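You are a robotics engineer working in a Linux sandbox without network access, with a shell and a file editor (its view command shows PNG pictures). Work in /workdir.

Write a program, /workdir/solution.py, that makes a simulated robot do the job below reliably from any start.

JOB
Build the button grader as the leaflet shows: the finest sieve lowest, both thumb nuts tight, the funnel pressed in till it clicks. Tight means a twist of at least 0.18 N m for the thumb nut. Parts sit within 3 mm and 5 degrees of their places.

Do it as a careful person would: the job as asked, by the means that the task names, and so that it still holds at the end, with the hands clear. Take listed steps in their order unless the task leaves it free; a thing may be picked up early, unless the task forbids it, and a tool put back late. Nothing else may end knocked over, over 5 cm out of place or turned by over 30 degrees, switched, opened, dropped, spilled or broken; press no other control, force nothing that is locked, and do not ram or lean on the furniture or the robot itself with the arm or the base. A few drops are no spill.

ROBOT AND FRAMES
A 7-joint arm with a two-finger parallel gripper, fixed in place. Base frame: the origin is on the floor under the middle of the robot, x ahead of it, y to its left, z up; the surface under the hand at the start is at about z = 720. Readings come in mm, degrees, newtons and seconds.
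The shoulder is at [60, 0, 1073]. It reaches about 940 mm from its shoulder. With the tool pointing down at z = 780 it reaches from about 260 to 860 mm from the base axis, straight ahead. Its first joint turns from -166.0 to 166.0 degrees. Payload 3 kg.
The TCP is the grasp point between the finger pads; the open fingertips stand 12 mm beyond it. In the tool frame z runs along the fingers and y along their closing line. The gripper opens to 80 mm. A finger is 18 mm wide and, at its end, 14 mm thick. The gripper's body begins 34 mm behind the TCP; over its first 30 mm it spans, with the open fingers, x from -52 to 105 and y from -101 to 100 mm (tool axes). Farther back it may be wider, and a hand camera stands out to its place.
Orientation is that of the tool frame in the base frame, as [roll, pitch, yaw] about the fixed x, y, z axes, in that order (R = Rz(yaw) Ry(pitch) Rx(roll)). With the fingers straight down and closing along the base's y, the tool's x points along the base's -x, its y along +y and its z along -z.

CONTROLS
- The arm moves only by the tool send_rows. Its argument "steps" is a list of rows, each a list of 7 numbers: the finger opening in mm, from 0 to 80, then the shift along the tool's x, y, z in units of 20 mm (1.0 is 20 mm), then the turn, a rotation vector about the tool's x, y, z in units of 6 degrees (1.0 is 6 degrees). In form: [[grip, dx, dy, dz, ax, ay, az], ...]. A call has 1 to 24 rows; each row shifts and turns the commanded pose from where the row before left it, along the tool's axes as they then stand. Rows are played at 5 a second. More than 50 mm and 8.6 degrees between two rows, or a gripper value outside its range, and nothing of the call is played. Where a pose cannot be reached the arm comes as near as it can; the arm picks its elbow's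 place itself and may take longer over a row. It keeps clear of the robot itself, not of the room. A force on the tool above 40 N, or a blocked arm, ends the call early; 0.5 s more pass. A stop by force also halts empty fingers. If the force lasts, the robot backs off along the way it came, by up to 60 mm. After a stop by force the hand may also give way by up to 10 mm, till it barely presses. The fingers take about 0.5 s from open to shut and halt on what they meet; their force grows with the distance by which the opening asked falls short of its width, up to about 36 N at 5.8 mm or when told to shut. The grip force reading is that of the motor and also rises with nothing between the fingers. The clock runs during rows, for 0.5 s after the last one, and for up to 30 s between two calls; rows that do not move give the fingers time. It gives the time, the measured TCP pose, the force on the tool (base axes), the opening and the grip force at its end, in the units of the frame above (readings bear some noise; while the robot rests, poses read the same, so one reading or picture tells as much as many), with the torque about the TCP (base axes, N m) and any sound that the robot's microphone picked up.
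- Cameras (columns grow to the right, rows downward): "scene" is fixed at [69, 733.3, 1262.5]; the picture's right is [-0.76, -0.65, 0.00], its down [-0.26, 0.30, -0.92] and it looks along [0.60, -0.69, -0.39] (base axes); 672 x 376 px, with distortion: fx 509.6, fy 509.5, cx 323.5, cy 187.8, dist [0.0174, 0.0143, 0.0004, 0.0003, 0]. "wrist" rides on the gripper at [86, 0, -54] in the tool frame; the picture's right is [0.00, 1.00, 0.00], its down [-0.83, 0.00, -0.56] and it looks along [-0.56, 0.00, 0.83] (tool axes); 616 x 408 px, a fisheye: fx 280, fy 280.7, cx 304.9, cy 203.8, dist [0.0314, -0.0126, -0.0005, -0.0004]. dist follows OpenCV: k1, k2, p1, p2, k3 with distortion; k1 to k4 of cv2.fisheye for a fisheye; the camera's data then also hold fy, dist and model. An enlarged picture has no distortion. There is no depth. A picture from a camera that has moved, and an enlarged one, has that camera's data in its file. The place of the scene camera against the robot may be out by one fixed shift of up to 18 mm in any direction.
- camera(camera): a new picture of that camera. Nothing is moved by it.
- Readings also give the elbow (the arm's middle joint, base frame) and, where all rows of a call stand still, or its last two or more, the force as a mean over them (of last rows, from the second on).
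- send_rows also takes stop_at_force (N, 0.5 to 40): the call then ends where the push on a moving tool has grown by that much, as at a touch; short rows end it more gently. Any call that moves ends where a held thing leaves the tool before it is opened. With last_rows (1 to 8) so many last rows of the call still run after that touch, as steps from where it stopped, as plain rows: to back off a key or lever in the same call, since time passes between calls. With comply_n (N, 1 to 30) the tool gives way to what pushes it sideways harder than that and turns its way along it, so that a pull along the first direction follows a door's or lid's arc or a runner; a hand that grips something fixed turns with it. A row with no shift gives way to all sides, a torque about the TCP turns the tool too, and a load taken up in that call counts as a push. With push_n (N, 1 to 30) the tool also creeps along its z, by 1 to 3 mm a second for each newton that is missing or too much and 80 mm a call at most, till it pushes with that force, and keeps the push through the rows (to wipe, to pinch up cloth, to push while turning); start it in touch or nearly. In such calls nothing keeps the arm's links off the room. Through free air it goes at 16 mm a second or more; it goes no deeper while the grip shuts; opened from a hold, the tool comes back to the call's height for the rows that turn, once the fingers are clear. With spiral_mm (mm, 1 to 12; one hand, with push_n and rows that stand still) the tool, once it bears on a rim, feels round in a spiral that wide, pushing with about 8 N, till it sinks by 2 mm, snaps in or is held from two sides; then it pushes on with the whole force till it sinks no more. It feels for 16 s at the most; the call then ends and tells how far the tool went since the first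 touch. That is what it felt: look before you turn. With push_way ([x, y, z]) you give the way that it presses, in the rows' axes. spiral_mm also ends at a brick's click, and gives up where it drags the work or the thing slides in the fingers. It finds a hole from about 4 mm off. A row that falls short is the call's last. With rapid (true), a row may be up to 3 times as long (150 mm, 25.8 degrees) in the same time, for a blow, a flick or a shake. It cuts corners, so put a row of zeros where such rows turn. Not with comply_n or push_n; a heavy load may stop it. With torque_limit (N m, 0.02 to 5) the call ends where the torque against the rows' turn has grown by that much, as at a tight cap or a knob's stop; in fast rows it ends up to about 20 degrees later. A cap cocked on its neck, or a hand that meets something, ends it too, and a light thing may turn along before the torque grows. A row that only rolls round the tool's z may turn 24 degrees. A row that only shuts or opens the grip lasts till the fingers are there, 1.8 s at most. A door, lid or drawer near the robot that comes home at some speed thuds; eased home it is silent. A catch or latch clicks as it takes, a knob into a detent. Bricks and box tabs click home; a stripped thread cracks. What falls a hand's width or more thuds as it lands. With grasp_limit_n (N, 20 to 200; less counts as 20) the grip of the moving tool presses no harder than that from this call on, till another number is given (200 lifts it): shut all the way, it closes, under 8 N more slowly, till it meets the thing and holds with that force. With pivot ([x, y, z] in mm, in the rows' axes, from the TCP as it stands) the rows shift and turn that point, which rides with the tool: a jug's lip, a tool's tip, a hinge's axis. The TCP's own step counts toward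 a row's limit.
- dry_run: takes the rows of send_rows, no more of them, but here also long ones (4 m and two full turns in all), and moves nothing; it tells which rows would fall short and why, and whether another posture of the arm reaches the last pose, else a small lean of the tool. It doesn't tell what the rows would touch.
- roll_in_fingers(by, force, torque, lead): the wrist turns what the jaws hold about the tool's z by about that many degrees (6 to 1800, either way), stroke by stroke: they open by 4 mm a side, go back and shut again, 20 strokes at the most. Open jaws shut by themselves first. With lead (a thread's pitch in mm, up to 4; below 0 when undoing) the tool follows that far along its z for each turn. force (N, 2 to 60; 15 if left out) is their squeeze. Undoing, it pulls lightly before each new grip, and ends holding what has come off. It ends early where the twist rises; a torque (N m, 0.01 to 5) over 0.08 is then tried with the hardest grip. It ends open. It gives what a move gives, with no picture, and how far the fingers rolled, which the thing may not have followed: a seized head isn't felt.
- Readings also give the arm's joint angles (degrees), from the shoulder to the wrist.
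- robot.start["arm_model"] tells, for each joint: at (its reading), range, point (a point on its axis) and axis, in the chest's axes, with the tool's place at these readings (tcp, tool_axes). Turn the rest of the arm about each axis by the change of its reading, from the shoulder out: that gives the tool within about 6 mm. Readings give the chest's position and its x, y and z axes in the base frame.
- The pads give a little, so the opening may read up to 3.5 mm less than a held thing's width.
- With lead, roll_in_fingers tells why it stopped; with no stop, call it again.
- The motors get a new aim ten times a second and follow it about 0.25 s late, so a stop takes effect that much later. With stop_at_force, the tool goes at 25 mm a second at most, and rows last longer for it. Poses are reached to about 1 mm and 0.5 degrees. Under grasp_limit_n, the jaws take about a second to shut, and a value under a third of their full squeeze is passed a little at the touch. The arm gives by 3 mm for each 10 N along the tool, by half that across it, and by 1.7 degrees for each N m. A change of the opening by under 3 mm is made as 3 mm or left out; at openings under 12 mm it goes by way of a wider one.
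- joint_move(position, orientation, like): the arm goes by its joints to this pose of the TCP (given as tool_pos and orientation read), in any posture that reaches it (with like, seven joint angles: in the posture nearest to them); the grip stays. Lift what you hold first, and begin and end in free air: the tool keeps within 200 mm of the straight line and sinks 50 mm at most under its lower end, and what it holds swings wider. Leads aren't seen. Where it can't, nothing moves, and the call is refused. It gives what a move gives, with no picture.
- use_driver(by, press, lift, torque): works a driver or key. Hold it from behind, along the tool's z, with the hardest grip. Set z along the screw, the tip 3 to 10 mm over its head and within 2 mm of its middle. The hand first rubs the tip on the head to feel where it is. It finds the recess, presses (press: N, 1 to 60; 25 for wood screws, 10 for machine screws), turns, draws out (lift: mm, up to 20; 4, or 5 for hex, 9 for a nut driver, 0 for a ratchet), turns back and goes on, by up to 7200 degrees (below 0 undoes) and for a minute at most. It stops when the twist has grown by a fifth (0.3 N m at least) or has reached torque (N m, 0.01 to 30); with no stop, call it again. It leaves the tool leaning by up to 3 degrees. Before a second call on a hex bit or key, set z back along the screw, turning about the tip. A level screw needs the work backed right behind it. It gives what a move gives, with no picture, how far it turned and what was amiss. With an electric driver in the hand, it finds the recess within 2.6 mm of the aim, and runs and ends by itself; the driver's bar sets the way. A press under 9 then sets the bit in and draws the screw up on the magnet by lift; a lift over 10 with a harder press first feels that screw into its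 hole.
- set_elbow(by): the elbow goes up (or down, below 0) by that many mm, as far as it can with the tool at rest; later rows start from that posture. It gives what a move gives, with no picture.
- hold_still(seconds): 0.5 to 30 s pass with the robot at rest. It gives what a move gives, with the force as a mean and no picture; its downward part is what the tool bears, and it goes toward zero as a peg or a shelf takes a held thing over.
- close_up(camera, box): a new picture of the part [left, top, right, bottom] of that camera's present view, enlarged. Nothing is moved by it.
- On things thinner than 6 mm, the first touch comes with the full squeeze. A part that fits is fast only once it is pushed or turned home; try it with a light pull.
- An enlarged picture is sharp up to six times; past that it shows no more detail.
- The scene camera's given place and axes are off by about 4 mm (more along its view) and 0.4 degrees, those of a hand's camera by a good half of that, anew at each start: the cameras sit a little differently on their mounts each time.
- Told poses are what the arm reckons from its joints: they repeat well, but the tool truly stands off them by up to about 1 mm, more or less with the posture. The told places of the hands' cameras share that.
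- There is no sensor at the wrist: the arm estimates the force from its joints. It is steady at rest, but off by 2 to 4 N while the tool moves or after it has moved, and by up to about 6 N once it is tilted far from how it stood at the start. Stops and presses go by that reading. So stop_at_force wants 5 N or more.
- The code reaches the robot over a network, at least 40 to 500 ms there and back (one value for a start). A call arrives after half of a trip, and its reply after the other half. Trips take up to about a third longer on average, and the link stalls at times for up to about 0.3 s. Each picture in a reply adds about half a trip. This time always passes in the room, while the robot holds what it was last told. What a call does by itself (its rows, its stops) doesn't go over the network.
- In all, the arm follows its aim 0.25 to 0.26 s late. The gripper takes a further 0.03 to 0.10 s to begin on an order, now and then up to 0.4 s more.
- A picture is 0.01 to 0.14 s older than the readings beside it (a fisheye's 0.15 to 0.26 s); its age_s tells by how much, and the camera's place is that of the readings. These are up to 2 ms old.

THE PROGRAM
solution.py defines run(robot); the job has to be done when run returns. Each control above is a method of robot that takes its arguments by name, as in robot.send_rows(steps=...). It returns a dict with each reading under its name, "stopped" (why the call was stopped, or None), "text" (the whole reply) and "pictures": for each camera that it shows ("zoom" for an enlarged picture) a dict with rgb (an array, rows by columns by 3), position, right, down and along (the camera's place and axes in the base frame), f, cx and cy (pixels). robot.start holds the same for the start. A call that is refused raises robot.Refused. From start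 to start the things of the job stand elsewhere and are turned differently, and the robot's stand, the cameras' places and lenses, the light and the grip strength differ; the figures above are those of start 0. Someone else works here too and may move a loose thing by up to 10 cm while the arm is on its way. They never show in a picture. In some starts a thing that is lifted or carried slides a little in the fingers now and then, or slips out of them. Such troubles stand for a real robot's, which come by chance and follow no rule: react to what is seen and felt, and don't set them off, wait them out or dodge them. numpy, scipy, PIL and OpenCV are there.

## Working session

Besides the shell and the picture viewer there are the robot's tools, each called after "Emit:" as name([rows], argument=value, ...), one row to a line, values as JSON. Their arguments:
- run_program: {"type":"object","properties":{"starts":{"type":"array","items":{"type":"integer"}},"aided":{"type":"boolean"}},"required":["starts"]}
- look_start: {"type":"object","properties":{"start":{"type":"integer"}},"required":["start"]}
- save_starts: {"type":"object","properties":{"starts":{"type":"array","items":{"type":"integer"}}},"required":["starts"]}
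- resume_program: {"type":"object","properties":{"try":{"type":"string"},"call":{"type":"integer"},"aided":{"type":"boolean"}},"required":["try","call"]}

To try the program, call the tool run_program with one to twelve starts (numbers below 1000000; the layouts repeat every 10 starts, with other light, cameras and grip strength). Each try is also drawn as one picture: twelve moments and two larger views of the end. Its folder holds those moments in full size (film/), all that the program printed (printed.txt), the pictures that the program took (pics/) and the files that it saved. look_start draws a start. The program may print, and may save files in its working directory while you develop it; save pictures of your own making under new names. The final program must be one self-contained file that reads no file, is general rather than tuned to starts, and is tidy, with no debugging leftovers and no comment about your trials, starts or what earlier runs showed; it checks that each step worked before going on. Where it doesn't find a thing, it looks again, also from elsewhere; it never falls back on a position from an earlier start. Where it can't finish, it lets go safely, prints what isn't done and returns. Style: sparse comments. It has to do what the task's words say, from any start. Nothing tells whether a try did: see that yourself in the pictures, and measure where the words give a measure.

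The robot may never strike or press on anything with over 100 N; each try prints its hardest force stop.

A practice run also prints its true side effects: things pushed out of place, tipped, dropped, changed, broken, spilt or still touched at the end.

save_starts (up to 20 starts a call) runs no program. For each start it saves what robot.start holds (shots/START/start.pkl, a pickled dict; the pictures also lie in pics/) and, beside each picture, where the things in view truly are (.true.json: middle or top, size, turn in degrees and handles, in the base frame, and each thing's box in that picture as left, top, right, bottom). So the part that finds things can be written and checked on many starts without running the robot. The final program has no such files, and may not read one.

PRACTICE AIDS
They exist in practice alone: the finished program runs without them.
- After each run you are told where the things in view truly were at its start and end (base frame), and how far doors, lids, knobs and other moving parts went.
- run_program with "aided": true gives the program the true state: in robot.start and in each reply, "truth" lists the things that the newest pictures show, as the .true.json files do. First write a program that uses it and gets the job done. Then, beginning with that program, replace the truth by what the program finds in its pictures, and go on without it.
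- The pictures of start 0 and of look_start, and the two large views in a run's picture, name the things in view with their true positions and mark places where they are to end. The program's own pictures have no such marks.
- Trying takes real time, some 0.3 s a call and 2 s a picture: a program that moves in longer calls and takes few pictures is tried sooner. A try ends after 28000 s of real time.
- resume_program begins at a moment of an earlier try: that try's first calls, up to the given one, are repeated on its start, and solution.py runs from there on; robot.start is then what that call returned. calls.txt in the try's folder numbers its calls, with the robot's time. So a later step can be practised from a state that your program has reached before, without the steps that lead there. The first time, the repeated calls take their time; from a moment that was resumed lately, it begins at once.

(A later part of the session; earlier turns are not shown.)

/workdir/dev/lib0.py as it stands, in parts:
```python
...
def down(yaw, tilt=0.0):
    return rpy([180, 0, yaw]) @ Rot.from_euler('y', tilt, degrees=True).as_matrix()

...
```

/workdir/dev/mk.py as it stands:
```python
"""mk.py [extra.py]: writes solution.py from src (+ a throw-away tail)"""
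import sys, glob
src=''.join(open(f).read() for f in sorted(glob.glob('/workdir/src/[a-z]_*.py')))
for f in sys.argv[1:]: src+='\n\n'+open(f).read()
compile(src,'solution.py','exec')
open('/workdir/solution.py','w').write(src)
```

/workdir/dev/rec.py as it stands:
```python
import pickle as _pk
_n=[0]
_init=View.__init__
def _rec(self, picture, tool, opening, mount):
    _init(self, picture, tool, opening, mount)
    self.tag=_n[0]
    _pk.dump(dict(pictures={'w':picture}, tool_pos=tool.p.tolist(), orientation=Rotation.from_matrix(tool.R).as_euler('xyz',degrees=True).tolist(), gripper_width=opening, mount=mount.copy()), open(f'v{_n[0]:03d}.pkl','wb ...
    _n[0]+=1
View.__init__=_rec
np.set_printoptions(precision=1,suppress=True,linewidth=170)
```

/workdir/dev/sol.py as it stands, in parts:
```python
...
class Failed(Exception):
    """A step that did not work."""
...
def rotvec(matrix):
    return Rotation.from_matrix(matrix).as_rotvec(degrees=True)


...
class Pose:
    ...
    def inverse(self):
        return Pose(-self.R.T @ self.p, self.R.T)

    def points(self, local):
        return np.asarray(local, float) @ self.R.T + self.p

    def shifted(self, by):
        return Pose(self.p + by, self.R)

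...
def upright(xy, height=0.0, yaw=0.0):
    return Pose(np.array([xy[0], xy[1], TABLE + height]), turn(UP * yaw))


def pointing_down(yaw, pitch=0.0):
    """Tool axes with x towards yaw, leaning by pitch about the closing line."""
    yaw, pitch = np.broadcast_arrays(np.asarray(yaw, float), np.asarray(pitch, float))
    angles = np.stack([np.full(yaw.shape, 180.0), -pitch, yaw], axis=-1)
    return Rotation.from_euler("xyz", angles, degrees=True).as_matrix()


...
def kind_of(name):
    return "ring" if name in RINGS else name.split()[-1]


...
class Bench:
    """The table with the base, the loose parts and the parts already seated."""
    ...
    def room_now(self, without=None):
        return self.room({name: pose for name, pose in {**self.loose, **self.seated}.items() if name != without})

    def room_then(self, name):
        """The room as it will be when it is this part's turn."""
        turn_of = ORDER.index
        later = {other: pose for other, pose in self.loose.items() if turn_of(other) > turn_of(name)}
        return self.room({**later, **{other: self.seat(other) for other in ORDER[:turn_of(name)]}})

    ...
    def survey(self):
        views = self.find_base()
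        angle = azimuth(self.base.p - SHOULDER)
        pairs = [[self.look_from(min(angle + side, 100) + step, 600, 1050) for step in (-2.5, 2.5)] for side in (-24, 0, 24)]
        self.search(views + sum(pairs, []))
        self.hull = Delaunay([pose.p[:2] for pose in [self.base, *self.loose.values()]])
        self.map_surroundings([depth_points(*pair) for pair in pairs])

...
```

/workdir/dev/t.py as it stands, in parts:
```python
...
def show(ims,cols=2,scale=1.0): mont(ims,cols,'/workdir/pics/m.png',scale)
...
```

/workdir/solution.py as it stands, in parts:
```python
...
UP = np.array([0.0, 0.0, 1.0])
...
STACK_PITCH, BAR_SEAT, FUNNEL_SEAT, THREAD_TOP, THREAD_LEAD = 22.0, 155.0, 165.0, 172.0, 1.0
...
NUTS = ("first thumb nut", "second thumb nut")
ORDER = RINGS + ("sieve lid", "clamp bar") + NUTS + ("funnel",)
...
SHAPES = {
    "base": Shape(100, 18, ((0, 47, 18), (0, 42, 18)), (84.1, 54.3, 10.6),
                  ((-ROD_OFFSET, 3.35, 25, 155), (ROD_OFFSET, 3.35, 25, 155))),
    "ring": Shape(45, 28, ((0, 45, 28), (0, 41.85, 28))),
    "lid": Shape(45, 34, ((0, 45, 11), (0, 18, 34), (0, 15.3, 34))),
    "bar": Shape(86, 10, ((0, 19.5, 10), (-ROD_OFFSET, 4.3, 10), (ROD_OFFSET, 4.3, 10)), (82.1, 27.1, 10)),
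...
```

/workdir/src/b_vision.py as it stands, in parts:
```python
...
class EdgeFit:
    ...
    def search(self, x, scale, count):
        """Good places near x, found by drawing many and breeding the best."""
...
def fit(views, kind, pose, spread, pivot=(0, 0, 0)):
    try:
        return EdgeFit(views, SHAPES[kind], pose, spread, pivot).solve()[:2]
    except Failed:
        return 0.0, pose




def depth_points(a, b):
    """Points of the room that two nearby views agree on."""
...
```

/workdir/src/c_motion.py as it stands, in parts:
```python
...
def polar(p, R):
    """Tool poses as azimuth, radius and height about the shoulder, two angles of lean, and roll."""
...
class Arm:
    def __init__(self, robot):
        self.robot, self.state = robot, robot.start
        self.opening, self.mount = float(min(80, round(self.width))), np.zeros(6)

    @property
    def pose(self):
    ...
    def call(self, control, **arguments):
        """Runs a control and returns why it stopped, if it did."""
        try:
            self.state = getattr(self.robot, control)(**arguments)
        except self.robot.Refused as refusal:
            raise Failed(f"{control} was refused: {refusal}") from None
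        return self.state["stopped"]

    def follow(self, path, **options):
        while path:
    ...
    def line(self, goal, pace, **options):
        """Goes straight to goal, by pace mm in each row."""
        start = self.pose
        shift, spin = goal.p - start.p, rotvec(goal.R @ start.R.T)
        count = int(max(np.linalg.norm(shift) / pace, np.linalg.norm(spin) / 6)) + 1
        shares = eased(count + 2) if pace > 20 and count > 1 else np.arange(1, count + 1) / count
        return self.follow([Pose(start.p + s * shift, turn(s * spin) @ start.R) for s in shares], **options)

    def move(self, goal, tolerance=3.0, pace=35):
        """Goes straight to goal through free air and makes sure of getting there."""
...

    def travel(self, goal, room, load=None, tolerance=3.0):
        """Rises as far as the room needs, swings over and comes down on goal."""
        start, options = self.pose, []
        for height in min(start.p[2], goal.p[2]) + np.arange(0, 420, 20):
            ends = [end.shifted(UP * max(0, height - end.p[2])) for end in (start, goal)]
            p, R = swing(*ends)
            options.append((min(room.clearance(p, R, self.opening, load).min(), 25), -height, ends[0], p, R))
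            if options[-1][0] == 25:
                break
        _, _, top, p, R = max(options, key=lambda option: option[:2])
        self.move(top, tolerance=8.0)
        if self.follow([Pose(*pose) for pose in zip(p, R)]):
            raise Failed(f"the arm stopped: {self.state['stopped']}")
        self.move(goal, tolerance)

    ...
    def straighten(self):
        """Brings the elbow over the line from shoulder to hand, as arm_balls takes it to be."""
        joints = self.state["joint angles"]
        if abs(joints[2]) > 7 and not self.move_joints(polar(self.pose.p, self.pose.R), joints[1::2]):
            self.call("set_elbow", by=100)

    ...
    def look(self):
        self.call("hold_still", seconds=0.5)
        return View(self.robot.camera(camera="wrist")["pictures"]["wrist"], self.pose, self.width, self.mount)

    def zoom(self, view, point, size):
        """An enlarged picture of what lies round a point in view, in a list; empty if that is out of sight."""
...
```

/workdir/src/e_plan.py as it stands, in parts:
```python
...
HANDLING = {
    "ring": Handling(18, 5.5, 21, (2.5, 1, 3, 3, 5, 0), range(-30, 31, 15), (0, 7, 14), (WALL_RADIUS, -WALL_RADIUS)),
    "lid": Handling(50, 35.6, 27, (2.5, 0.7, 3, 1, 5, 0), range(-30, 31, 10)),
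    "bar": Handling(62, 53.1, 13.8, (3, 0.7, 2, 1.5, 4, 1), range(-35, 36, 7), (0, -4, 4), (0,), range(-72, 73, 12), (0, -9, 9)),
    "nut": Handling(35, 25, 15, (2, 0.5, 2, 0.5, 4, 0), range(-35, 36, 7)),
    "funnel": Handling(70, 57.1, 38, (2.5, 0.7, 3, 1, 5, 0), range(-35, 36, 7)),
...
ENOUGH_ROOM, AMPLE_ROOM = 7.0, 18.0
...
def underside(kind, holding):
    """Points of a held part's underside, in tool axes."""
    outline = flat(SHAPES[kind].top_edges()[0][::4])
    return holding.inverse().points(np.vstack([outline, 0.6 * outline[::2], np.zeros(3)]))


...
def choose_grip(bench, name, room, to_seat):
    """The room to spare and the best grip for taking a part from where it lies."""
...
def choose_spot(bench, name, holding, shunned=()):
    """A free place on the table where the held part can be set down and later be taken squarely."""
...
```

View /workdir/pics/m.png

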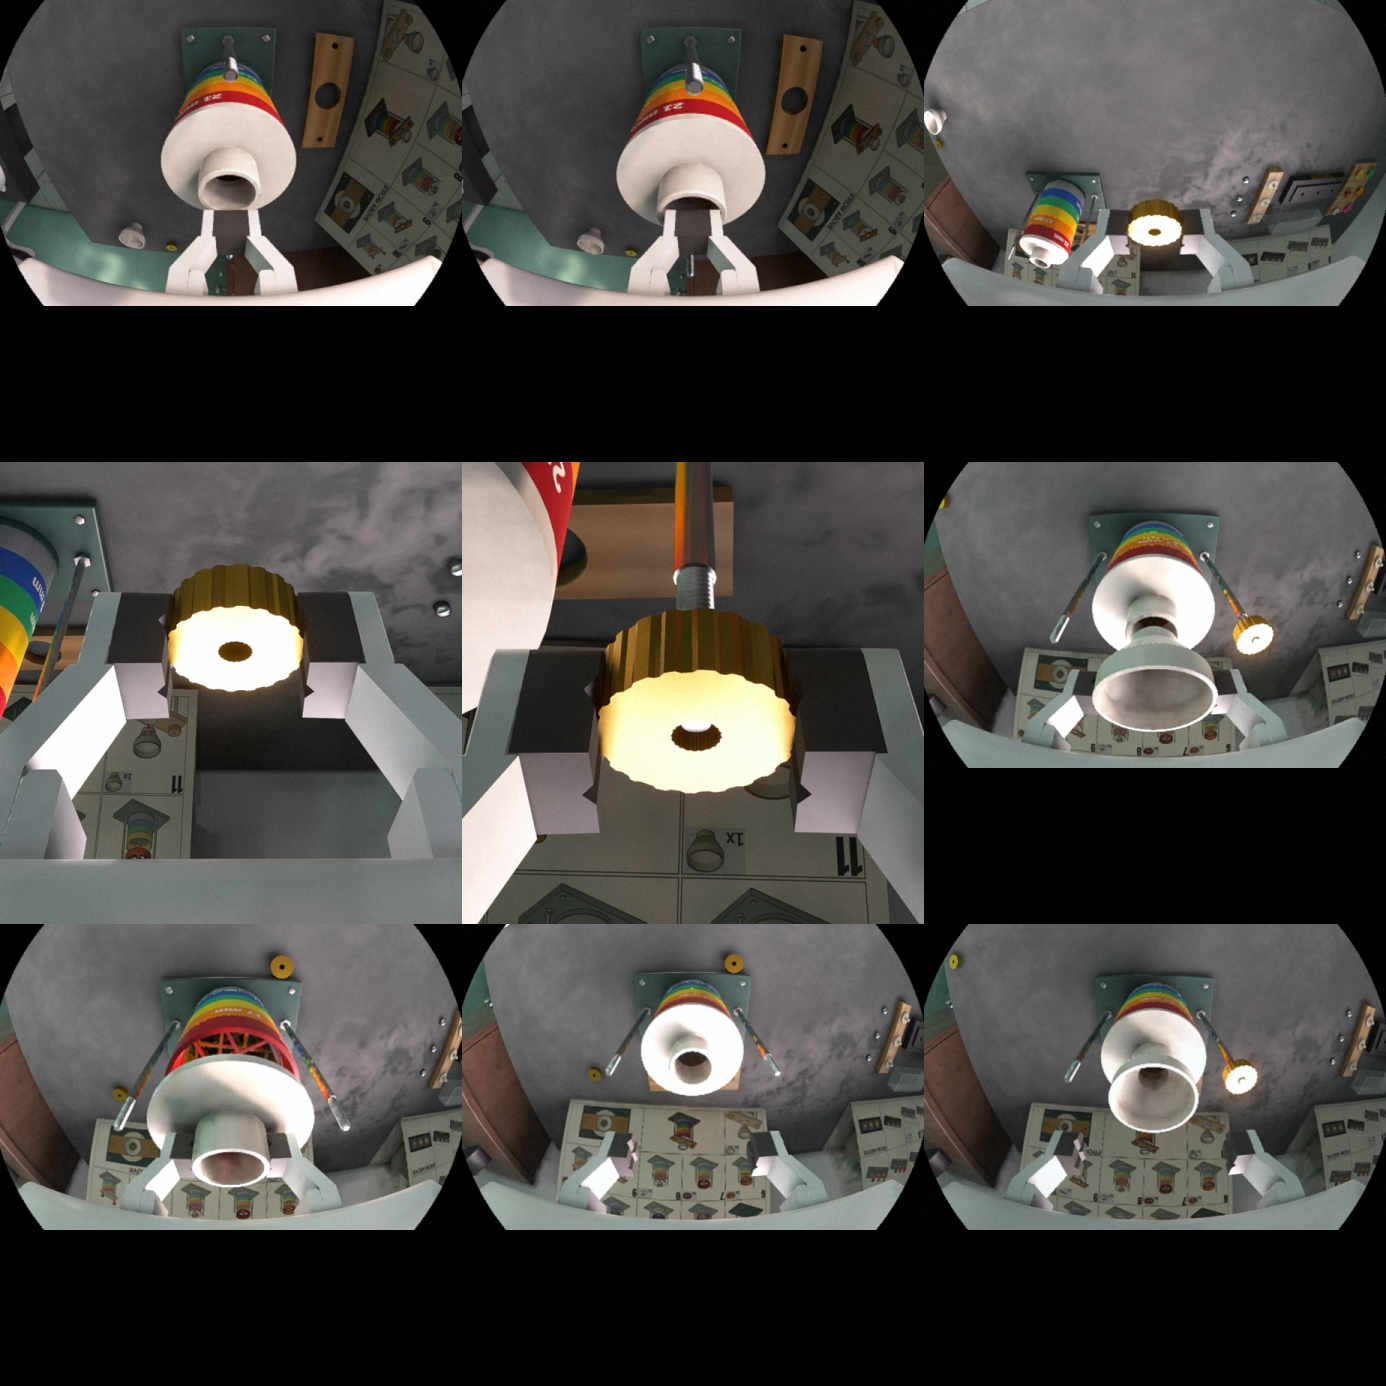

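```bash
cd /workdir && python - <<'E'
import re
s=open('src/c_motion.py').read()
s=s.replace('''        self.opening, self.mount = float(min(80, round(self.width))), np.zeros(6)
''','''        self.opening, self.mount = float(min(80, round(self.width))), np.zeros(6)
        self.clicks = 0
''')
s=s.replace('''        return self.state["stopped"]

    def follow''','''        heard = [line for line in self.state["text"].splitlines() if line.startswith("heard")]
        self.clicks += any(sound in line for line in heard for sound in ("snap", "click"))
        if "held thing left" in (self.state["stopped"] or ""):
            raise Failed("it slipped out of the fingers")
        return self.state["stopped"]

    def follow''')
s=s.replace('''    def travel(self, goal, room''','''    def feel(self, goal, beyond=0.0, slack=1.5):
        """Goes down to goal, and a little beyond, unless it meets something. Returns how far above goal it ends."""
        for attempt in range(4):
            height = self.pose.p[2]
            self.line(goal.shifted(-UP * beyond), 8, stop_at_force=7)
            if self.pose.p[2] < goal.p[2] + slack or self.pose.p[2] > height - 1:
                break
        return self.pose.p[2] - goal.p[2]

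    def rise(self, by):
        self.move(self.pose.shifted(UP * by), tolerance=5.0, pace=18)

    def travel(self, goal, room''')
open('src/c_motion.py','w').write(s)
s=open('src/e_plan.py').read()
s=s.replace("range(-30, 31, 15), (0, 7, 14)","range(-40, 41, 10), (0, 7, 14)")
open('src/e_plan.py','w').write(s)
s=open('src/b_vision.py').read()
s=s.replace("        return 0.0, pose\n\n\n\n\n","        return 0.0, pose\n\n\n")
open('src/b_vision.py','w').write(s)
E
cat > src/f_job.py <<'E'


# ---------------------------------------------------------------- the job

HOVER, GOOD_FIT, TIGHT = 60.0, 0.4, 0.26
APPROACH = {"ring": 20, "lid": 20, "bar": 40, "nut": 28, "funnel": 25}


class Job:
    def __init__(self, robot):
        self.arm = Arm(robot)
        self.bench = Bench(self.arm)
        self.held = self.holding = None

    def sight(self, name, expected, spread, pivot=(0, 0, 0)):
        """Measures a part near where it is expected; None where it isn't there."""
        shape = SHAPES[kind_of(name)]
        views = [self.arm.look()]
        views += self.arm.zoom(views[0], expected.points(UP * shape.height), 2 * shape.radius + 35)
        score, pose = fit(views, kind_of(name), expected, spread, pivot)
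        return pose if score > GOOD_FIT else None

    def take(self, name, to_seat):
        arm, bench, kind = self.arm, self.bench, kind_of(name)
        for attempt in range(3):
            room, planned = bench.room_now(without=name), bench.loose[name]
            grip = choose_grip(bench, name, room, to_seat)[1]
            spare, place = best_turn(room, kind, planned, grip.taking, grip.opening)
            if spare < -4:
                raise Failed("there is no room for the hand")
            arm.grip(grip.opening)
            bench.travel((place @ grip.taking).shifted(UP * HOVER))
            arm.straighten()
            place = self.sight(name, place, (3, 3, 0, 0, 0, 2 * (kind == "bar")))
            if place is None:
                raise Failed("it is not where it was")
            bench.loose[name] = place
            if np.linalg.norm(place.p - planned.p) < max(4, spare - 4):
                break
        tool = place @ grip.taking
        arm.move(tool.shifted(UP * 28), tolerance=1.0)
        if arm.feel(tool) > 3.5:
            raise Failed("the hand met something on its way down")
        arm.grip(0)
        if abs(arm.width - HANDLING[kind].width) > 3:
            raise Failed("the fingers missed it")
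        self.held, self.holding = name, grip.holding
        del bench.loose[name]
        arm.rise(HOVER)

    def measure_hold(self):
        """Finds how the part really sits in the fingers."""
        handling = HANDLING[kind_of(self.held)]
        if abs(self.arm.width - handling.width) > 3:
            raise Failed("it slipped out of the fingers")
        pose = self.sight(self.held, self.arm.pose @ self.holding.inverse(), handling.play, self.holding.points(UP * 6))
        if pose is None:
            raise Failed("it can't be made out in the fingers")
        self.holding = pose.inverse() @ self.arm.pose

    def carry_over(self, place, height):
        """Brings the held part level and centred over a place; returns the tool's pose for setting it down."""
        arm, bench, kind = self.arm, self.bench, kind_of(self.held)
        place = best_turn(bench.room_now(), kind, place, self.holding)[1]
        bench.travel((place @ self.holding).shifted(UP * (height + 15)), underside(kind, self.holding))
        arm.straighten()
        self.measure_hold()
        tool = place @ self.holding
        arm.move(tool.shifted(UP * height), tolerance=0.4)
        return tool

    def let_go(self):
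        self.arm.grip(HANDLING[kind_of(self.held)].opening)
        self.held = None
        self.arm.rise(HOVER)

    def set_aside(self):
        name, shunned = self.held, []
        for attempt in range(3):
            spot = choose_spot(self.bench, name, self.holding, shunned)
            if self.arm.feel(self.carry_over(spot, 25), beyond=4) < 3.5:
                break
            shunned.append(spot)
            self.arm.rise(HOVER)
        self.bench.loose[name] = upright((self.arm.pose @ self.holding.inverse()).p, 0,
                                         (self.arm.pose @ self.holding.inverse()).yaw)
        self.let_go()

    def lower_onto_seat(self):
        seat, height = self.bench.seat(self.held), APPROACH[kind_of(self.held)]
        if self.held in NUTS:
            seat, height = seat.shifted(UP * (THREAD_TOP - FUNNEL_SEAT)), height - 7
        for attempt in range(3):
            tool = self.carry_over(seat, height)
            if self.arm.feel(tool, beyond=4, slack=2.5) < 2.5:
                return
            self.arm.call("send_rows", steps=[[0] * 7] * 4, push_n=8, spiral_mm=3)
            if self.arm.feel(tool, beyond=4, slack=2.5) < 2.5:
                return
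            self.arm.rise(height)
        raise Failed("it does not go onto its seat")

    def press_home(self):
        clicks = self.arm.clicks
        for force in (15, 22, 30):
            self.arm.call("send_rows", steps=[[0] * 7] * 8, push_n=force)
            if self.arm.clicks > clicks:
                return
        raise Failed("it does not click")

    def screw_down(self, name):
        arm, rod = self.arm, self.bench.seat(name)
        for attempt in range(8):
            arm.call("roll_in_fingers", by=720, force=20, torque=TIGHT, lead=THREAD_LEAD)
            arm.opening, self.held = arm.width, None
            if arm.state["fingers rolled"] < 700:
                break
            arm.move(Pose(np.r_[rod.p[:2], max(arm.pose.p[2] - 1, rod.p[2] + 16)], pointing_down(arm.pose.yaw)), tolerance=0.5)
        arm.rise(HOVER)

    def install(self, name):
        self.take(name, to_seat=True)
        self.lower_onto_seat()
        if name == "funnel":
            self.press_home()
        if name in NUTS:
            self.screw_down(name)
        else:
            self.let_go()
        seat = self.bench.seat(name)
        pose = self.sight(name, seat, (1.5, 1.5, 2.5, 2.5, 2.5, 1 * (name == "clamp bar")))
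        self.bench.seated[name] = seat

    def bring_in(self, current):
        """Moves parts that can't be taken squarely where they lie, before the growing stack shuts them in."""
        bench = self.bench
        for name in [name for name in ORDER if name in bench.loose]:
            then = bench.room_then(name)
            square = choose_grip(bench, name, then, True)[0]
            if square >= ENOUGH_ROOM:
                continue
            now, later = (choose_grip(bench, name, room, False)[0] for room in (bench.room_now(without=name), then))
            if now > square + 1 if name == current else now > max(later + 2, ENOUGH_ROOM):
                self.take(name, to_seat=False)
                self.set_aside()

    def recover(self):
        if self.held and abs(self.arm.width - HANDLING[kind_of(self.held)].width) < 3:
            self.arm.rise(HOVER)
            self.set_aside()
        self.held = None
        self.arm.rise(HOVER)
        self.bench.search()

    def build(self):
        self.bench.survey()
        for name in ORDER:
            for attempt in range(5):
                try:
                    if name not in self.bench.loose:
                        raise Failed("it is nowhere to be seen")
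                    self.bring_in(name)
                    self.install(name)
                    break
                except Failed as trouble:
                    print(f"{name}: {trouble}")
                    self.recover()
            else:
                return


def run(robot):
    job = Job(robot)
    try:
        job.build()
    except Failed as trouble:
        print(trouble)
    left = [name for name in ORDER if name not in job.bench.seated]
    print("Not done: " + ", ".join(left) if left else "The grader is built.")
E
cat >> dev/rec.py <<'E'
import time as _t
_log=open('log.txt','w')
def _L(*a):
    print(*a,file=_log,flush=True)
_calls=[0]
_call=Arm.call
def _c(self,control,**k):
    try: return _call(self,control,**k)
    finally:
        s=self.state; kk={a:b for a,b in k.items() if a!='steps'}
        extra=[l for l in s['text'].split('\n') if not l.startswith(('clock','tool_pos','orientation','ft_force','wrist_torque','gripper','joint','elbow','chest','stops so','mean force','truth'))]
        if control!='hold_still': _L('   ',s['clock'],control,len(k.get('steps',[])),kk if control!='joint_move' else '',s['tool_pos'],s['orientation'],'F',s['ft_force'],'w',s['gripper_width'],s['gripper_force'],[e[:150] for e in extra] or '')
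Arm.call=_c
_fit=fit
def fit(views,kind,pose,spread,pivot=(0,0,0)):
    t=_t.process_time(); s,p=_fit(views,kind,pose,spread,pivot); d=pose.inverse()@p
    _L(f'  fit {kind} v{views[0].tag} score {s:.2f} at',p.p,f'tilt {p.tilt:.1f} change',d.p,rotvec(d.R),f'{_t.process_time()-t:.1f}s')
    _pk.dump(([v.tag for v in views],kind,(pose.p,pose.R),spread,pivot,s,(p.p,p.R)),open(f'fit{views[0].tag:03d}.pkl','wb'))
    return s,p
def _trace(cls,name,show=lambda r:''):
    f=getattr(cls,name)
    def g(self,*a,**k):
        _L(name,*[x for x in a if isinstance(x,(str,bool))],{a:b for a,b in k.items() if isinstance(b,(str,bool))} or '')
        r=f(self,*a,**k)
        if show(r): _L(' ->',name,show(r))
        return r
    setattr(cls,name,g)
for _m in ('take','set_aside','lower_onto_seat','press_home','screw_down','recover'): _trace(Job,_m)
_trace(Bench,'search'); _trace(Arm,'feel',lambda r:f'{r:.1f}')
_bt=best_turn
def best_turn(room,kind,place,tool,opening=None):
    s,p=_bt(room,kind,place,tool,opening); t=p@tool
    _L(f'  best_turn spare {s:.0f} place',p.p,'grip',tool.p,f'tilt {tool.tilt:.0f} roll {polar(t.p,t.R)[5]:.0f}'); return s,p
_inst=Job.install
def _snap(self,name):
    b=self.bench; P=lambda p:(p.p,p.R)
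    _pk.dump(dict(clock=self.arm.state['clock'],mount=self.arm.mount,opening=self.arm.opening,base=P(b.base),loose={n:P(p) for n,p in b.loose.items()},seated={n:P(p) for n,p in b.seated.items()},hull=b.hull.points,cloud=None if b.cloud is None else b.cloud.data.astype(np.float32)),open(f'snap_{name.split()[0]}.pkl','wb'))
    return _inst(self,name)
Job.install=_snap
E
python dev/mk.py dev/rec.py
```

```text
(no output)
```

Emit:
run_program(starts=[0])

```text
start 0: the program ran to its end; ended at 955 s after 440 calls; force stops 0; side effects: none; picture: runs/021_start0/film.png
truly, at the start (base frame, mm): catch pan middle [799.0, 272.0, 734.0], turned -90.0 degrees; blue sieve middle [566.0, -15.0, 734.0], turned 178.0 degrees; green sieve middle [498.0, 150.0, 734.0], turned -178.0 degrees; yellow sieve middle [765.0, -236.0, 734.0], turned 99.0 degrees; orange sieve middle [589.0, 264.0, 734.0], turned -88.0 degrees; red sieve middle [693.0, -58.0, 734.0], turned -159.0 degrees; sieve lid middle [700.0, 393.0, 737.0], turned 105.0 degrees; clamp bar middle [820.0, 114.0, 725.0], turned -89.0 degrees; thumb nut middle [811.0, -72.0, 727.0], turned -84.0 degrees; thumb nut middle [625.0, 168.0, 727.0], turned 87.0 degrees; funnel middle [486.0, -185.0, 741.0], turned 29.0 degrees
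truly, at the end (base frame, mm): catch pan middle [696.0, 110.0, 746.0], turned -9.0 degrees; blue sieve middle [696.0, 110.0, 768.0], turned 133.0 degrees; green sieve middle [696.0, 110.0, 790.0], turned 118.0 degrees; yellow sieve middle [695.0, 110.0, 812.0], turned 98.0 degrees; orange sieve middle [695.0, 110.0, 834.0], turned -129.0 degrees; red sieve middle [696.0, 109.0, 856.0], turned -143.0 degrees; sieve lid middle [696.0, 109.0, 881.0], turned 85.0 degrees; clamp bar middle [696.0, 109.0, 882.0], turned 90.0 degrees; thumb nut middle [695.0, 178.0, 894.0], turned -90.0 degrees; thumb nut middle [695.0, 42.0, 894.0], turned 44.0 degrees; funnel middle [696.0, 109.0, 906.0], turned 64.0 degrees; leaflet middle [986.0, 50.0, 853.0], turned -93.0 degrees
truly, parts that move: top chest drawer slides from 0 (shut) to 313 (open) mm: 0 at the start, 0 to 0 on the way, 0 at the end
yellow sieve: it is not where it was
The grader is built.
```

```bash
cd /workdir; grep -v "^    " runs/021_start0/log.txt | cut -c1-170
```

```text
  fit base v0 score 0.71 at [696.8 108.5 715.8] tilt 0.0 change [ 4.1 -1.7 -4.2] [0. 0. 0.] 0.2s
  fit base v0 score 0.38 at [696.4 -59.7 722.2] tilt 0.0 change [ 0.9 -2.8  2.2] [0.  0.  0.2] 0.2s
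  fit base v0 score 0.31 at [929.3 -80.5 720.5] tilt 0.0 change [-0.3 -0.2  0.5] [0.  0.  1.2] 0.2s
search 
take catch pan {'to_seat': True}
  best_turn spare 17 place [797.3 267.2 720. ] grip [ 0.  43.4 21. ] tilt 0 roll -172
  fit ring v14 score 0.90 at [800.1 270.3 720. ] tilt 0.0 change [3.5 2.3 0. ] [0. 0. 0.] 0.2s
feel 
 -> feel 0.4
lower_onto_seat 
  best_turn spare 15 place [695.4 107.9 732. ] grip [ 0.  43.4 21. ] tilt 0 roll 95
  fit ring v16 score 0.94 at [692.7 107.6 764.3] tilt 3.7 change [-0.2  2.7 -2.4] [ 3.6  0.5 -0. ] 0.2s
feel 
 -> feel 0.2
  fit ring v18 score 0.83 at [696.6 108.  732.2] tilt 0.1 change [ 0.1 -1.2  0.2] [-0.   0.1 -0. ] 0.4s
take blue sieve {'to_seat': True}
  best_turn spare 18 place [564.8 -17.8 720. ] grip [ 0.  43.4 21. ] tilt 0 roll 18
  fit ring v20 score 0.85 at [566.6 -16.9 720. ] tilt 0.0 change [-1.3 -1.6  0. ] [0. 0. 0.] 0.1s
feel 
 -> feel 0.2
lower_onto_seat 
  best_turn spare 4 place [695.4 107.9 754. ] grip [ 0.  43.4 21. ] tilt 0 roll 79
  fit ring v22 score 0.92 at [693.7 107.2 786.7] tilt 2.9 change [-0.1  2.7 -2.3] [ 3.   0.1 -0. ] 0.2s
feel 
 -> feel -0.1
  fit ring v24 score 0.83 at [696.4 107.5 754. ] tilt 0.1 change [-0.4 -1.   0. ] [ 0.   0.1 -0. ] 0.4s
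take green sieve {'to_seat': True}
  best_turn spare 18 place [498.5 147.2 720. ] grip [ 0.  43.4 21. ] tilt 0 roll 18
  fit ring v26 score 0.91 at [498.5 147.9 720. ] tilt 0.0 change [ 0.  -0.6  0. ] [0. 0. 0.] 0.1s
feel 
 -> feel 0.3
lower_onto_seat 
  best_turn spare 4 place [695.4 107.9 776. ] grip [ 0.  43.4 21. ] tilt 0 roll 79
  fit ring v28 score 0.93 at [692.5 106.6 808.3] tilt 3.2 change [-0.5  2.8 -3. ] [ 3.2  0.1 -0. ] 0.4s
feel 
 -> feel -0.5
  fit ring v30 score 0.84 at [696.5 107.9 776. ] tilt 0.1 change [ 0.1 -1.1 -0. ] [ 0.   0.1 -0. ] 0.3s
take yellow sieve {'to_seat': True}
  best_turn spare 18 place [ 763.5 -240.3  720. ] grip [  0.  -43.4  21. ] tilt 0 roll 19
  fit ring v32 score 0.05 at [ 765.1 -240.2  720. ] tilt 0.0 change [-1.3 -1.   0. ] [0. 0. 0.] 0.2s
recover 
search 
take yellow sieve {'to_seat': True}
  best_turn spare 18 place [ 784.8 -170.3  720. ] grip [  0.  -43.4  21. ] tilt 0 roll 20
  fit ring v39 score 0.88 at [ 785.2 -169.5  720. ] tilt 0.0 change [ 0.  -0.9  0. ] [0. 0. 0.] 0.1s
feel 
 -> feel 0.5
lower_onto_seat 
  best_turn spare 4 place [695.4 107.9 798. ] grip [  0.  -43.4  21. ] tilt 0 roll 43
  fit ring v41 score 0.80 at [697.4 109.5 830.3] tilt 2.8 change [-0.7 -2.3 -2.4] [-2.8  0.1 -0. ] 0.2s
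feel 
 -> feel -0.6
  fit ring v43 score 0.86 at [695.5 108.2 797.5] tilt 0.1 change [ 0.3 -0.1 -0.5] [ 0.   0.1 -0. ] 0.4s
take orange sieve {'to_seat': True}
  best_turn spare 18 place [587.3 261.  720. ] grip [  0.  -43.4  21. ] tilt 0 roll 20
  fit ring v45 score 0.84 at [590.  262.5 720. ] tilt 0.0 change [-3. -1.  0.] [0. 0. 0.] 0.2s
feel 
 -> feel 0.2
lower_onto_seat 
  best_turn spare 4 place [695.4 107.9 820. ] grip [  0.  -43.4  21. ] tilt 0 roll 43
  fit ring v47 score 0.78 at [697.3 109.3 852.2] tilt 3.1 change [-0.9 -1.5 -2.8] [-3.1  0.3  0. ] 0.2s
feel 
 -> feel -0.2
  fit ring v49 score 0.84 at [695.3 107.9 819.8] tilt 0.1 change [-0.   0.1 -0.2] [-0.   0.1  0. ] 0.3s
take red sieve {'to_seat': True}
  best_turn spare 18 place [689.8 -61.5 720. ] grip [  0.  -43.4  21. ] tilt 0 roll 38
  fit ring v51 score 0.81 at [693.1 -60.4 720. ] tilt 0.0 change [-1.9 -3.   0. ] [0. 0. 0.] 0.2s
feel 
 -> feel 0.3
lower_onto_seat 
  best_turn spare 4 place [695.4 107.9 842. ] grip [  0.  -43.4  21. ] tilt 0 roll 38
  fit ring v53 score 0.68 at [697.4 108.9 875.2] tilt 2.8 change [-0.6 -1.9 -2.4] [-2.8  0.3 -0. ] 0.2s
feel 
 -> feel -0.5
  fit ring v55 score 0.79 at [695.9 107.8 841.9] tilt 0.1 change [-0.  -0.5 -0.1] [-0.   0.1 -0. ] 0.3s
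take sieve lid {'to_seat': True}
  best_turn spare 18 place [699.8 388.5 720. ] grip [ 0.  0. 27.] tilt 0 roll 21
  fit lid v57 score 0.68 at [700.7 390.6 720. ] tilt 0.0 change [-1.3 -1.9  0. ] [0. 0. 0.] 0.1s
feel 
 -> feel -0.8
lower_onto_seat 
  best_turn spare 16 place [695.4 107.9 864. ] grip [ 0.  0. 27.] tilt 0 roll 20
  fit lid v59 score 0.60 at [697.4 108.3 899.2] tilt 0.7 change [-1.2 -0.3 -0.2] [-0.5  0.5  0. ] 0.4s
feel 
 -> feel -0.1
  fit lid v61 score 0.65 at [695.3 107.2 864.5] tilt 0.7 change [-0.7  0.1  0.5] [-0.7  0.3 -0. ] 0.2s
take clamp bar {'to_seat': False}
  best_turn spare 12 place [821. 111. 720.] grip [61.7 -9.  19. ] tilt 15 roll -87
  fit bar v63 score 0.82 at [820.5 110.2 720. ] tilt 0.0 change [ 0.8 -0.5  0. ] [ 0.   0.  -0.3] 0.1s
feel 
 -> feel -0.0
set_aside 
  best_turn spare 18 place [676.8 -96.3 720. ] grip [61.7 -0.  15.6] tilt 14 roll 23
  fit bar v65 score 0.80 at [ 678.7 -100.   755.4] tilt 3.6 change [-3.2  3.2 -4. ] [ 3.8 -0.3 -2.1] 0.6s
feel 
 -> feel -0.2
take clamp bar {'to_seat': True}
  best_turn spare 18 place [677.3 -96.3 720. ] grip [ 0.   0.  13.8] tilt 0 roll 21
  fit bar v67 score 0.90 at [677.8 -96.1 720. ] tilt 0.0 change [-0.4 -0.3  0. ] [0.  0.  0.2] 0.1s
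feel 
 -> feel -0.6
lower_onto_seat 
  best_turn spare 1 place [695.4 107.9 875. ] grip [ 0.   0.  13.8] tilt 0 roll 100
  fit bar v69 score 0.77 at [696.2 108.5 929.9] tilt 0.7 change [ 0.4 -0.2 -0.2] [ 0.4 -0.   0.1] 0.4s
feel 
 -> feel 1.4
  fit bar v71 score 0.71 at [696.2 107.2 876.5] tilt 1.7 change [-0.6 -0.8  1.5] [1.6 0.3 0.2] 0.5s
take first thumb nut {'to_seat': False}
  best_turn spare 12 place [624.8 166.  720. ] grip [ 2.5 -0.  17.4] tilt 21 roll 16
  fit nut v73 score 0.64 at [625.5 165.5 720. ] tilt 0.0 change [-0.8  0.5  0. ] [0. 0. 0.] 0.1s
feel 
 -> feel -0.2
set_aside 
  best_turn spare 18 place [580.8 167.7 720. ] grip [ 2.5 -0.  17.4] tilt 21 roll 18
  fit nut v75 score 0.83 at [581.4 167.7 759.7] tilt 0.2 change [-0.3 -0.2  0.5] [ 0.   0.2 -0. ] 0.1s
feel 
 -> feel 0.1
take first thumb nut {'to_seat': True}
  best_turn spare 18 place [580.7 168.1 720. ] grip [ 0.  0. 15.] tilt 0 roll 18
  fit nut v77 score 0.62 at [580.6 167.6 720. ] tilt 0.0 change [0.1 0.5 0. ] [0. 0. 0.] 0.1s
feel 
 -> feel -0.9
lower_onto_seat 
  best_turn spare 18 place [695.2  39.9 892. ] grip [ 0.  0. 15.] tilt 0 roll 19
  fit nut v79 score 0.74 at [695.5  39.5 929.7] tilt 0.5 change [-0.4  0.1  0.5] [0.1 0.4 0. ] 0.1s
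feel 
 -> feel -0.5
screw_down first thumb nut 
  fit nut v81 score 0.63 at [695.1  39.5 887.3] tilt 1.3 change [-0.3  0.1  2.3] [-1.2 -0.5  0. ] 0.1s
take second thumb nut {'to_seat': False}
  best_turn spare 18 place [811. -74. 720.] grip [-0.9 -0.  16. ] tilt 7 roll 19
  fit nut v83 score 0.60 at [810.8 -74.  720. ] tilt 0.0 change [0.2 0.  0. ] [0. 0. 0.] 0.1s
feel 
 -> feel 0.9
set_aside 
  best_turn spare 18 place [ 796.8 -120.3  720. ] grip [-0.9 -0.  16. ] tilt 7 roll 21
  fit nut v85 score 0.53 at [ 796.4 -120.1  759.6] tilt 0.5 change [-0.4 -0.  -0.2] [ 0.1 -0.3  0. ] 0.1s
feel 
 -> feel -0.0
take second thumb nut {'to_seat': True}
  best_turn spare 18 place [ 797.6 -120.7  720. ] grip [ 0.  0. 15.] tilt 0 roll 21
  fit nut v87 score 0.59 at [ 797.2 -121.3  720. ] tilt 0.0 change [0.  0.7 0. ] [0. 0. 0.] 0.1s
feel 
 -> feel 1.3
lower_onto_seat 
  best_turn spare 18 place [695.5 175.9 892. ] grip [ 0.  0. 15.] tilt 0 roll 21
  fit nut v89 score 0.76 at [695.2 175.  927.3] tilt 1.1 change [ 0.4  0.5 -0.7] [-0.1  1.1  0. ] 0.1s
feel 
 -> feel -0.4
screw_down second thumb nut 
  fit nut v91 score 0.55 at [695.6 176.1 886.7] tilt 0.6 change [ 0.2 -0.1  1.7] [-0.5  0.2 -0. ] 0.1s
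take funnel {'to_seat': True}
  best_turn spare 18 place [ 484.8 -187.8  720. ] grip [ 0.  0. 38.] tilt 0 roll 21
  fit funnel v93 score 0.73 at [ 485.6 -186.5  720. ] tilt 0.0 change [ 0.3 -1.5  0. ] [0. 0. 0.] 0.2s
feel 
 -> feel 0.0
lower_onto_seat 
  best_turn spare 18 place [695.4 107.9 885. ] grip [ 0.  0. 38.] tilt 0 roll 20
  fit funnel v95 score 0.84 at [695.  106.5 924.9] tilt 0.4 change [0.3 1.  0.2] [ 0.5 -0.1 -0. ] 0.2s
feel 
 -> feel 0.7
press_home 
  fit funnel v97 score 0.73 at [696.1 107.  884.8] tilt 0.3 change [-0.9 -0.8 -0.2] [-0.1  0.2 -0. ] 0.4s
```

View /workdir/runs/021_start0/film.png

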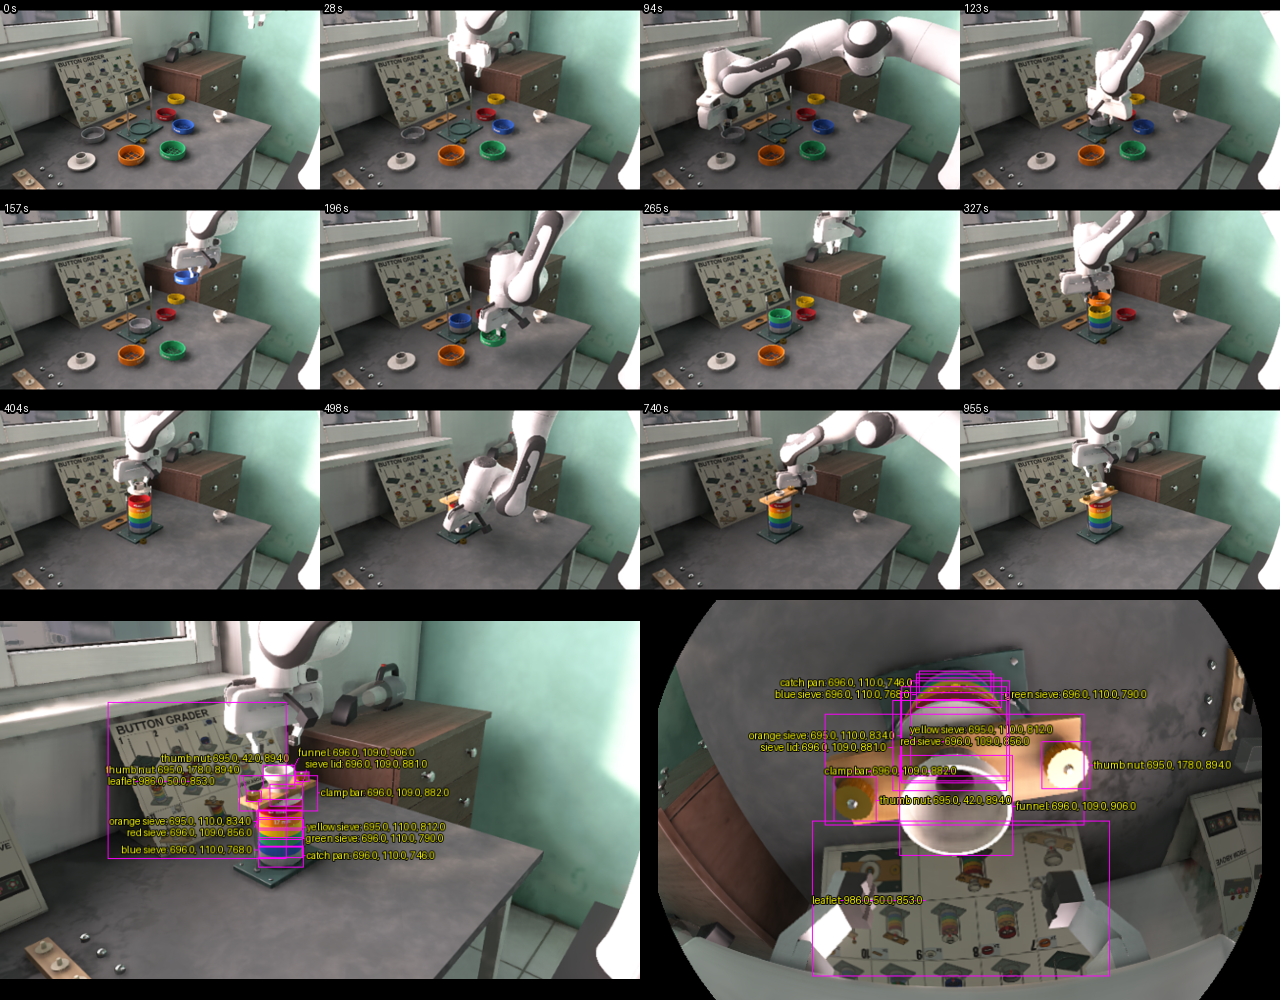

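```bash
cd /workdir && awk '/screw_down/{p=1} /^take/{p=0} p' runs/021_start0/log.txt | cut -c1-330; awk '/press_home/{p=1} p' runs/021_start0/log.txt | cut -c1-260; ls -l --time-style=full-iso runs/021_start0/ | awk '{print $7,$9}' | grep -E "snap|v000|v013|v098|film|calls" ; ls -l --time-style=full-iso runs/012_start*/calls.txt | awk '{print $7,$9}'; awk '{print $2}' runs/021_start0/calls.txt | head -3; head -5 runs/021_start0/calls.txt | cut -c1-200
```

```text
screw_down first thumb nut 
    601.8 roll_in_fingers 0 {'by': 720, 'force': 20, 'torque': 0.26, 'lead': 1.0} [694.7, 40.5, 904.7] [179.7, -0.7, 165.0] F [1.5, 0.3, 0.4] w 41.4 0.1 ['fingers rolled: 720.0', 'strokes: 6']
    602.8 send_rows 1 {} [695.1, 39.6, 904.0] [-179.8, 0.1, 164.9] F [0.4, 0.3, 1.2] w 41.4 0.0 
    652.1 roll_in_fingers 0 {'by': 720, 'force': 20, 'torque': 0.26, 'lead': 1.0} [695.3, 40.4, 902.7] [-179.1, 0.0, 164.3] F [0.8, 0.0, -0.1] w 41.4 0.1 ['fingers rolled: 720.0', 'strokes: 6']
    653.1 send_rows 1 {} [695.1, 40.1, 901.7] [179.8, 0.1, 164.3] F [1.3, 0.3, -0.6] w 41.4 0.0 
    702.1 roll_in_fingers 0 {'by': 720, 'force': 20, 'torque': 0.26, 'lead': 1.0} [695.0, 40.6, 901.7] [179.9, 0.3, -136.2] F [1.6, -0.7, -0.2] w 41.4 0.0 ['fingers rolled: 541.0', 'strokes: 6', 'stopped: the twist at the wrist rose to the torque asked for']
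    703.7 send_rows 4 {} [694.8, 40.7, 961.9] [179.8, 0.3, -136.2] F [1.8, -0.8, 0.4] w 41.4 0.2 
  fit nut v81 score 0.63 at [695.1  39.5 887.3] tilt 1.3 change [-0.3  0.1  2.3] [-1.2 -0.5  0. ] 0.1s
screw_down second thumb nut 
    812.7 roll_in_fingers 0 {'by': 720, 'force': 20, 'torque': 0.26, 'lead': 1.0} [695.9, 176.2, 907.0] [-179.8, -1.9, 174.4] F [1.6, 0.3, -1.0] w 41.2 0.1 ['fingers rolled: 720.0', 'strokes: 6']
    813.7 send_rows 1 {} [695.0, 175.8, 906.6] [-179.8, -0.1, 174.4] F [2.4, 1.1, -1.6] w 41.2 0.0 
    814.7 send_rows 1 {} [695.6, 176.6, 905.2] [-179.8, -0.1, 174.4] F [1.0, 1.2, 0.3] w 41.2 0.1 
    815.7 send_rows 1 {} [695.5, 175.0, 906.2] [179.8, 0.3, 174.4] F [-0.1, -0.9, -1.5] w 41.2 0.0 
    816.7 send_rows 1 {} [695.7, 176.8, 906.2] [-179.8, -0.1, 174.4] F [-0.5, -0.6, -2.0] w 41.2 0.0 
    866.0 roll_in_fingers 0 {'by': 720, 'force': 20, 'torque': 0.26, 'lead': 1.0} [695.2, 176.6, 904.9] [-179.6, -1.0, 173.6] F [0.7, -0.3, -0.8] w 41.2 0.1 ['fingers rolled: 720.0', 'strokes: 6']
    867.0 send_rows 1 {} [695.5, 175.7, 904.9] [180.0, 0.1, 173.6] F [1.4, -0.2, -0.5] w 41.2 0.1 
    867.9 send_rows 1 {} [695.4, 175.8, 903.1] [-179.9, 0.0, 173.6] F [0.9, -0.5, 0.6] w 41.2 0.0 
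    868.9 send_rows 1 {} [695.5, 175.5, 904.2] [180.0, 0.1, 173.6] F [0.6, -1.1, -0.4] w 41.2 0.1 
    908.4 roll_in_fingers 0 {'by': 720, 'force': 20, 'torque': 0.26, 'lead': 1.0} [695.5, 176.4, 904.0] [180.0, 0.2, 121.3] F [0.7, -0.1, 0.7] w 40.7 0.1 ['fingers rolled: 455.0', 'strokes: 5', 'stopped: the twist at the wrist rose to the torque asked for']
    910.1 send_rows 4 {} [695.1, 175.8, 963.7] [-180.0, 0.2, 121.4] F [1.3, 0.1, -1.1] w 40.7 0.0 
  fit nut v91 score 0.55 at [695.6 176.1 886.7] tilt 0.6 change [ 0.2 -0.1  1.7] [-0.5  0.2 -0. ] 0.1s
press_home 
    948.5 send_rows 8 {'push_n': 15} [696.6, 108.5, 922.2] [179.5, 0.4, 169.6] F [-3.7, -1.2, 14.1] w 56.9 35.7 ['heard: snap']
    950.2 send_rows 2 {} [697.0, 108.3, 921.5] [179.5, 0.4, 169.6] F [0.7, -0.2, -1.5] w 69.8 0.0 
    951.8 send_rows 4 {} [695.1, 108.3, 973.6] [179.2, 0.0, 169.6] F [0.9, 0.4, -0.4] w 69.8 0.1 
    952.8 send_rows 1 {} [698.0, 108.6, 981.7] [179.5, 0.4, 169.6] F [0.0, -1.0, -0.8] w 69.8 0.0 
  fit funnel v97 score 0.73 at [696.1 107.  884.8] tilt 0.3 change [-0.9 -0.8 -0.2] [-0.1  0.2 -0. ] 0.4s
00:00:00.000000000 calls.txt
01:52:51.088910905 film
00:00:00.000000000 film.png
01:33:52.444169815 snap_blue.pkl
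01:32:51.585929705 snap_catch.pkl
01:41:23.863924089 snap_clamp.pkl
01:43:03.262925669 snap_first.pkl
01:50:51.667017966 snap_funnel.pkl
01:34:36.168924370 snap_green.pkl
01:37:32.345709270 snap_orange.pkl
01:38:35.696690423 snap_red.pkl
01:47:43.093271965 snap_second.pkl
01:39:30.818250591 snap_sieve.pkl
01:36:29.125252167 snap_yellow.pkl
01:31:23.124813004 v000.pkl
01:32:24.833094871 v013.pkl
01:52:12.443467948 v098.pkl
00:00:00.000000000 runs/012_start0/calls.txt
00:00:00.000000000 runs/012_start1/calls.txt
00:00:00.000000000 runs/012_start2/calls.txt
00:00:00.000000000 runs/012_start3/calls.txt
00:00:00.000000000 runs/012_start4/calls.txt
00:00:00.000000000 runs/012_start5/calls.txt
00:00:00.000000000 runs/012_start6/calls.txt
00:00:00.000000000 runs/012_start7/calls.txt
00:00:00.000000000 runs/012_start8/calls.txt
00:00:00.000000000 runs/012_start9/calls.txt
1.6
3.0
4.3
1 1.6 s joint_move
2 3.0 s send_rows
3 4.3 s hold_still
4 4.5 s camera
5 7.1 s send_rows
```

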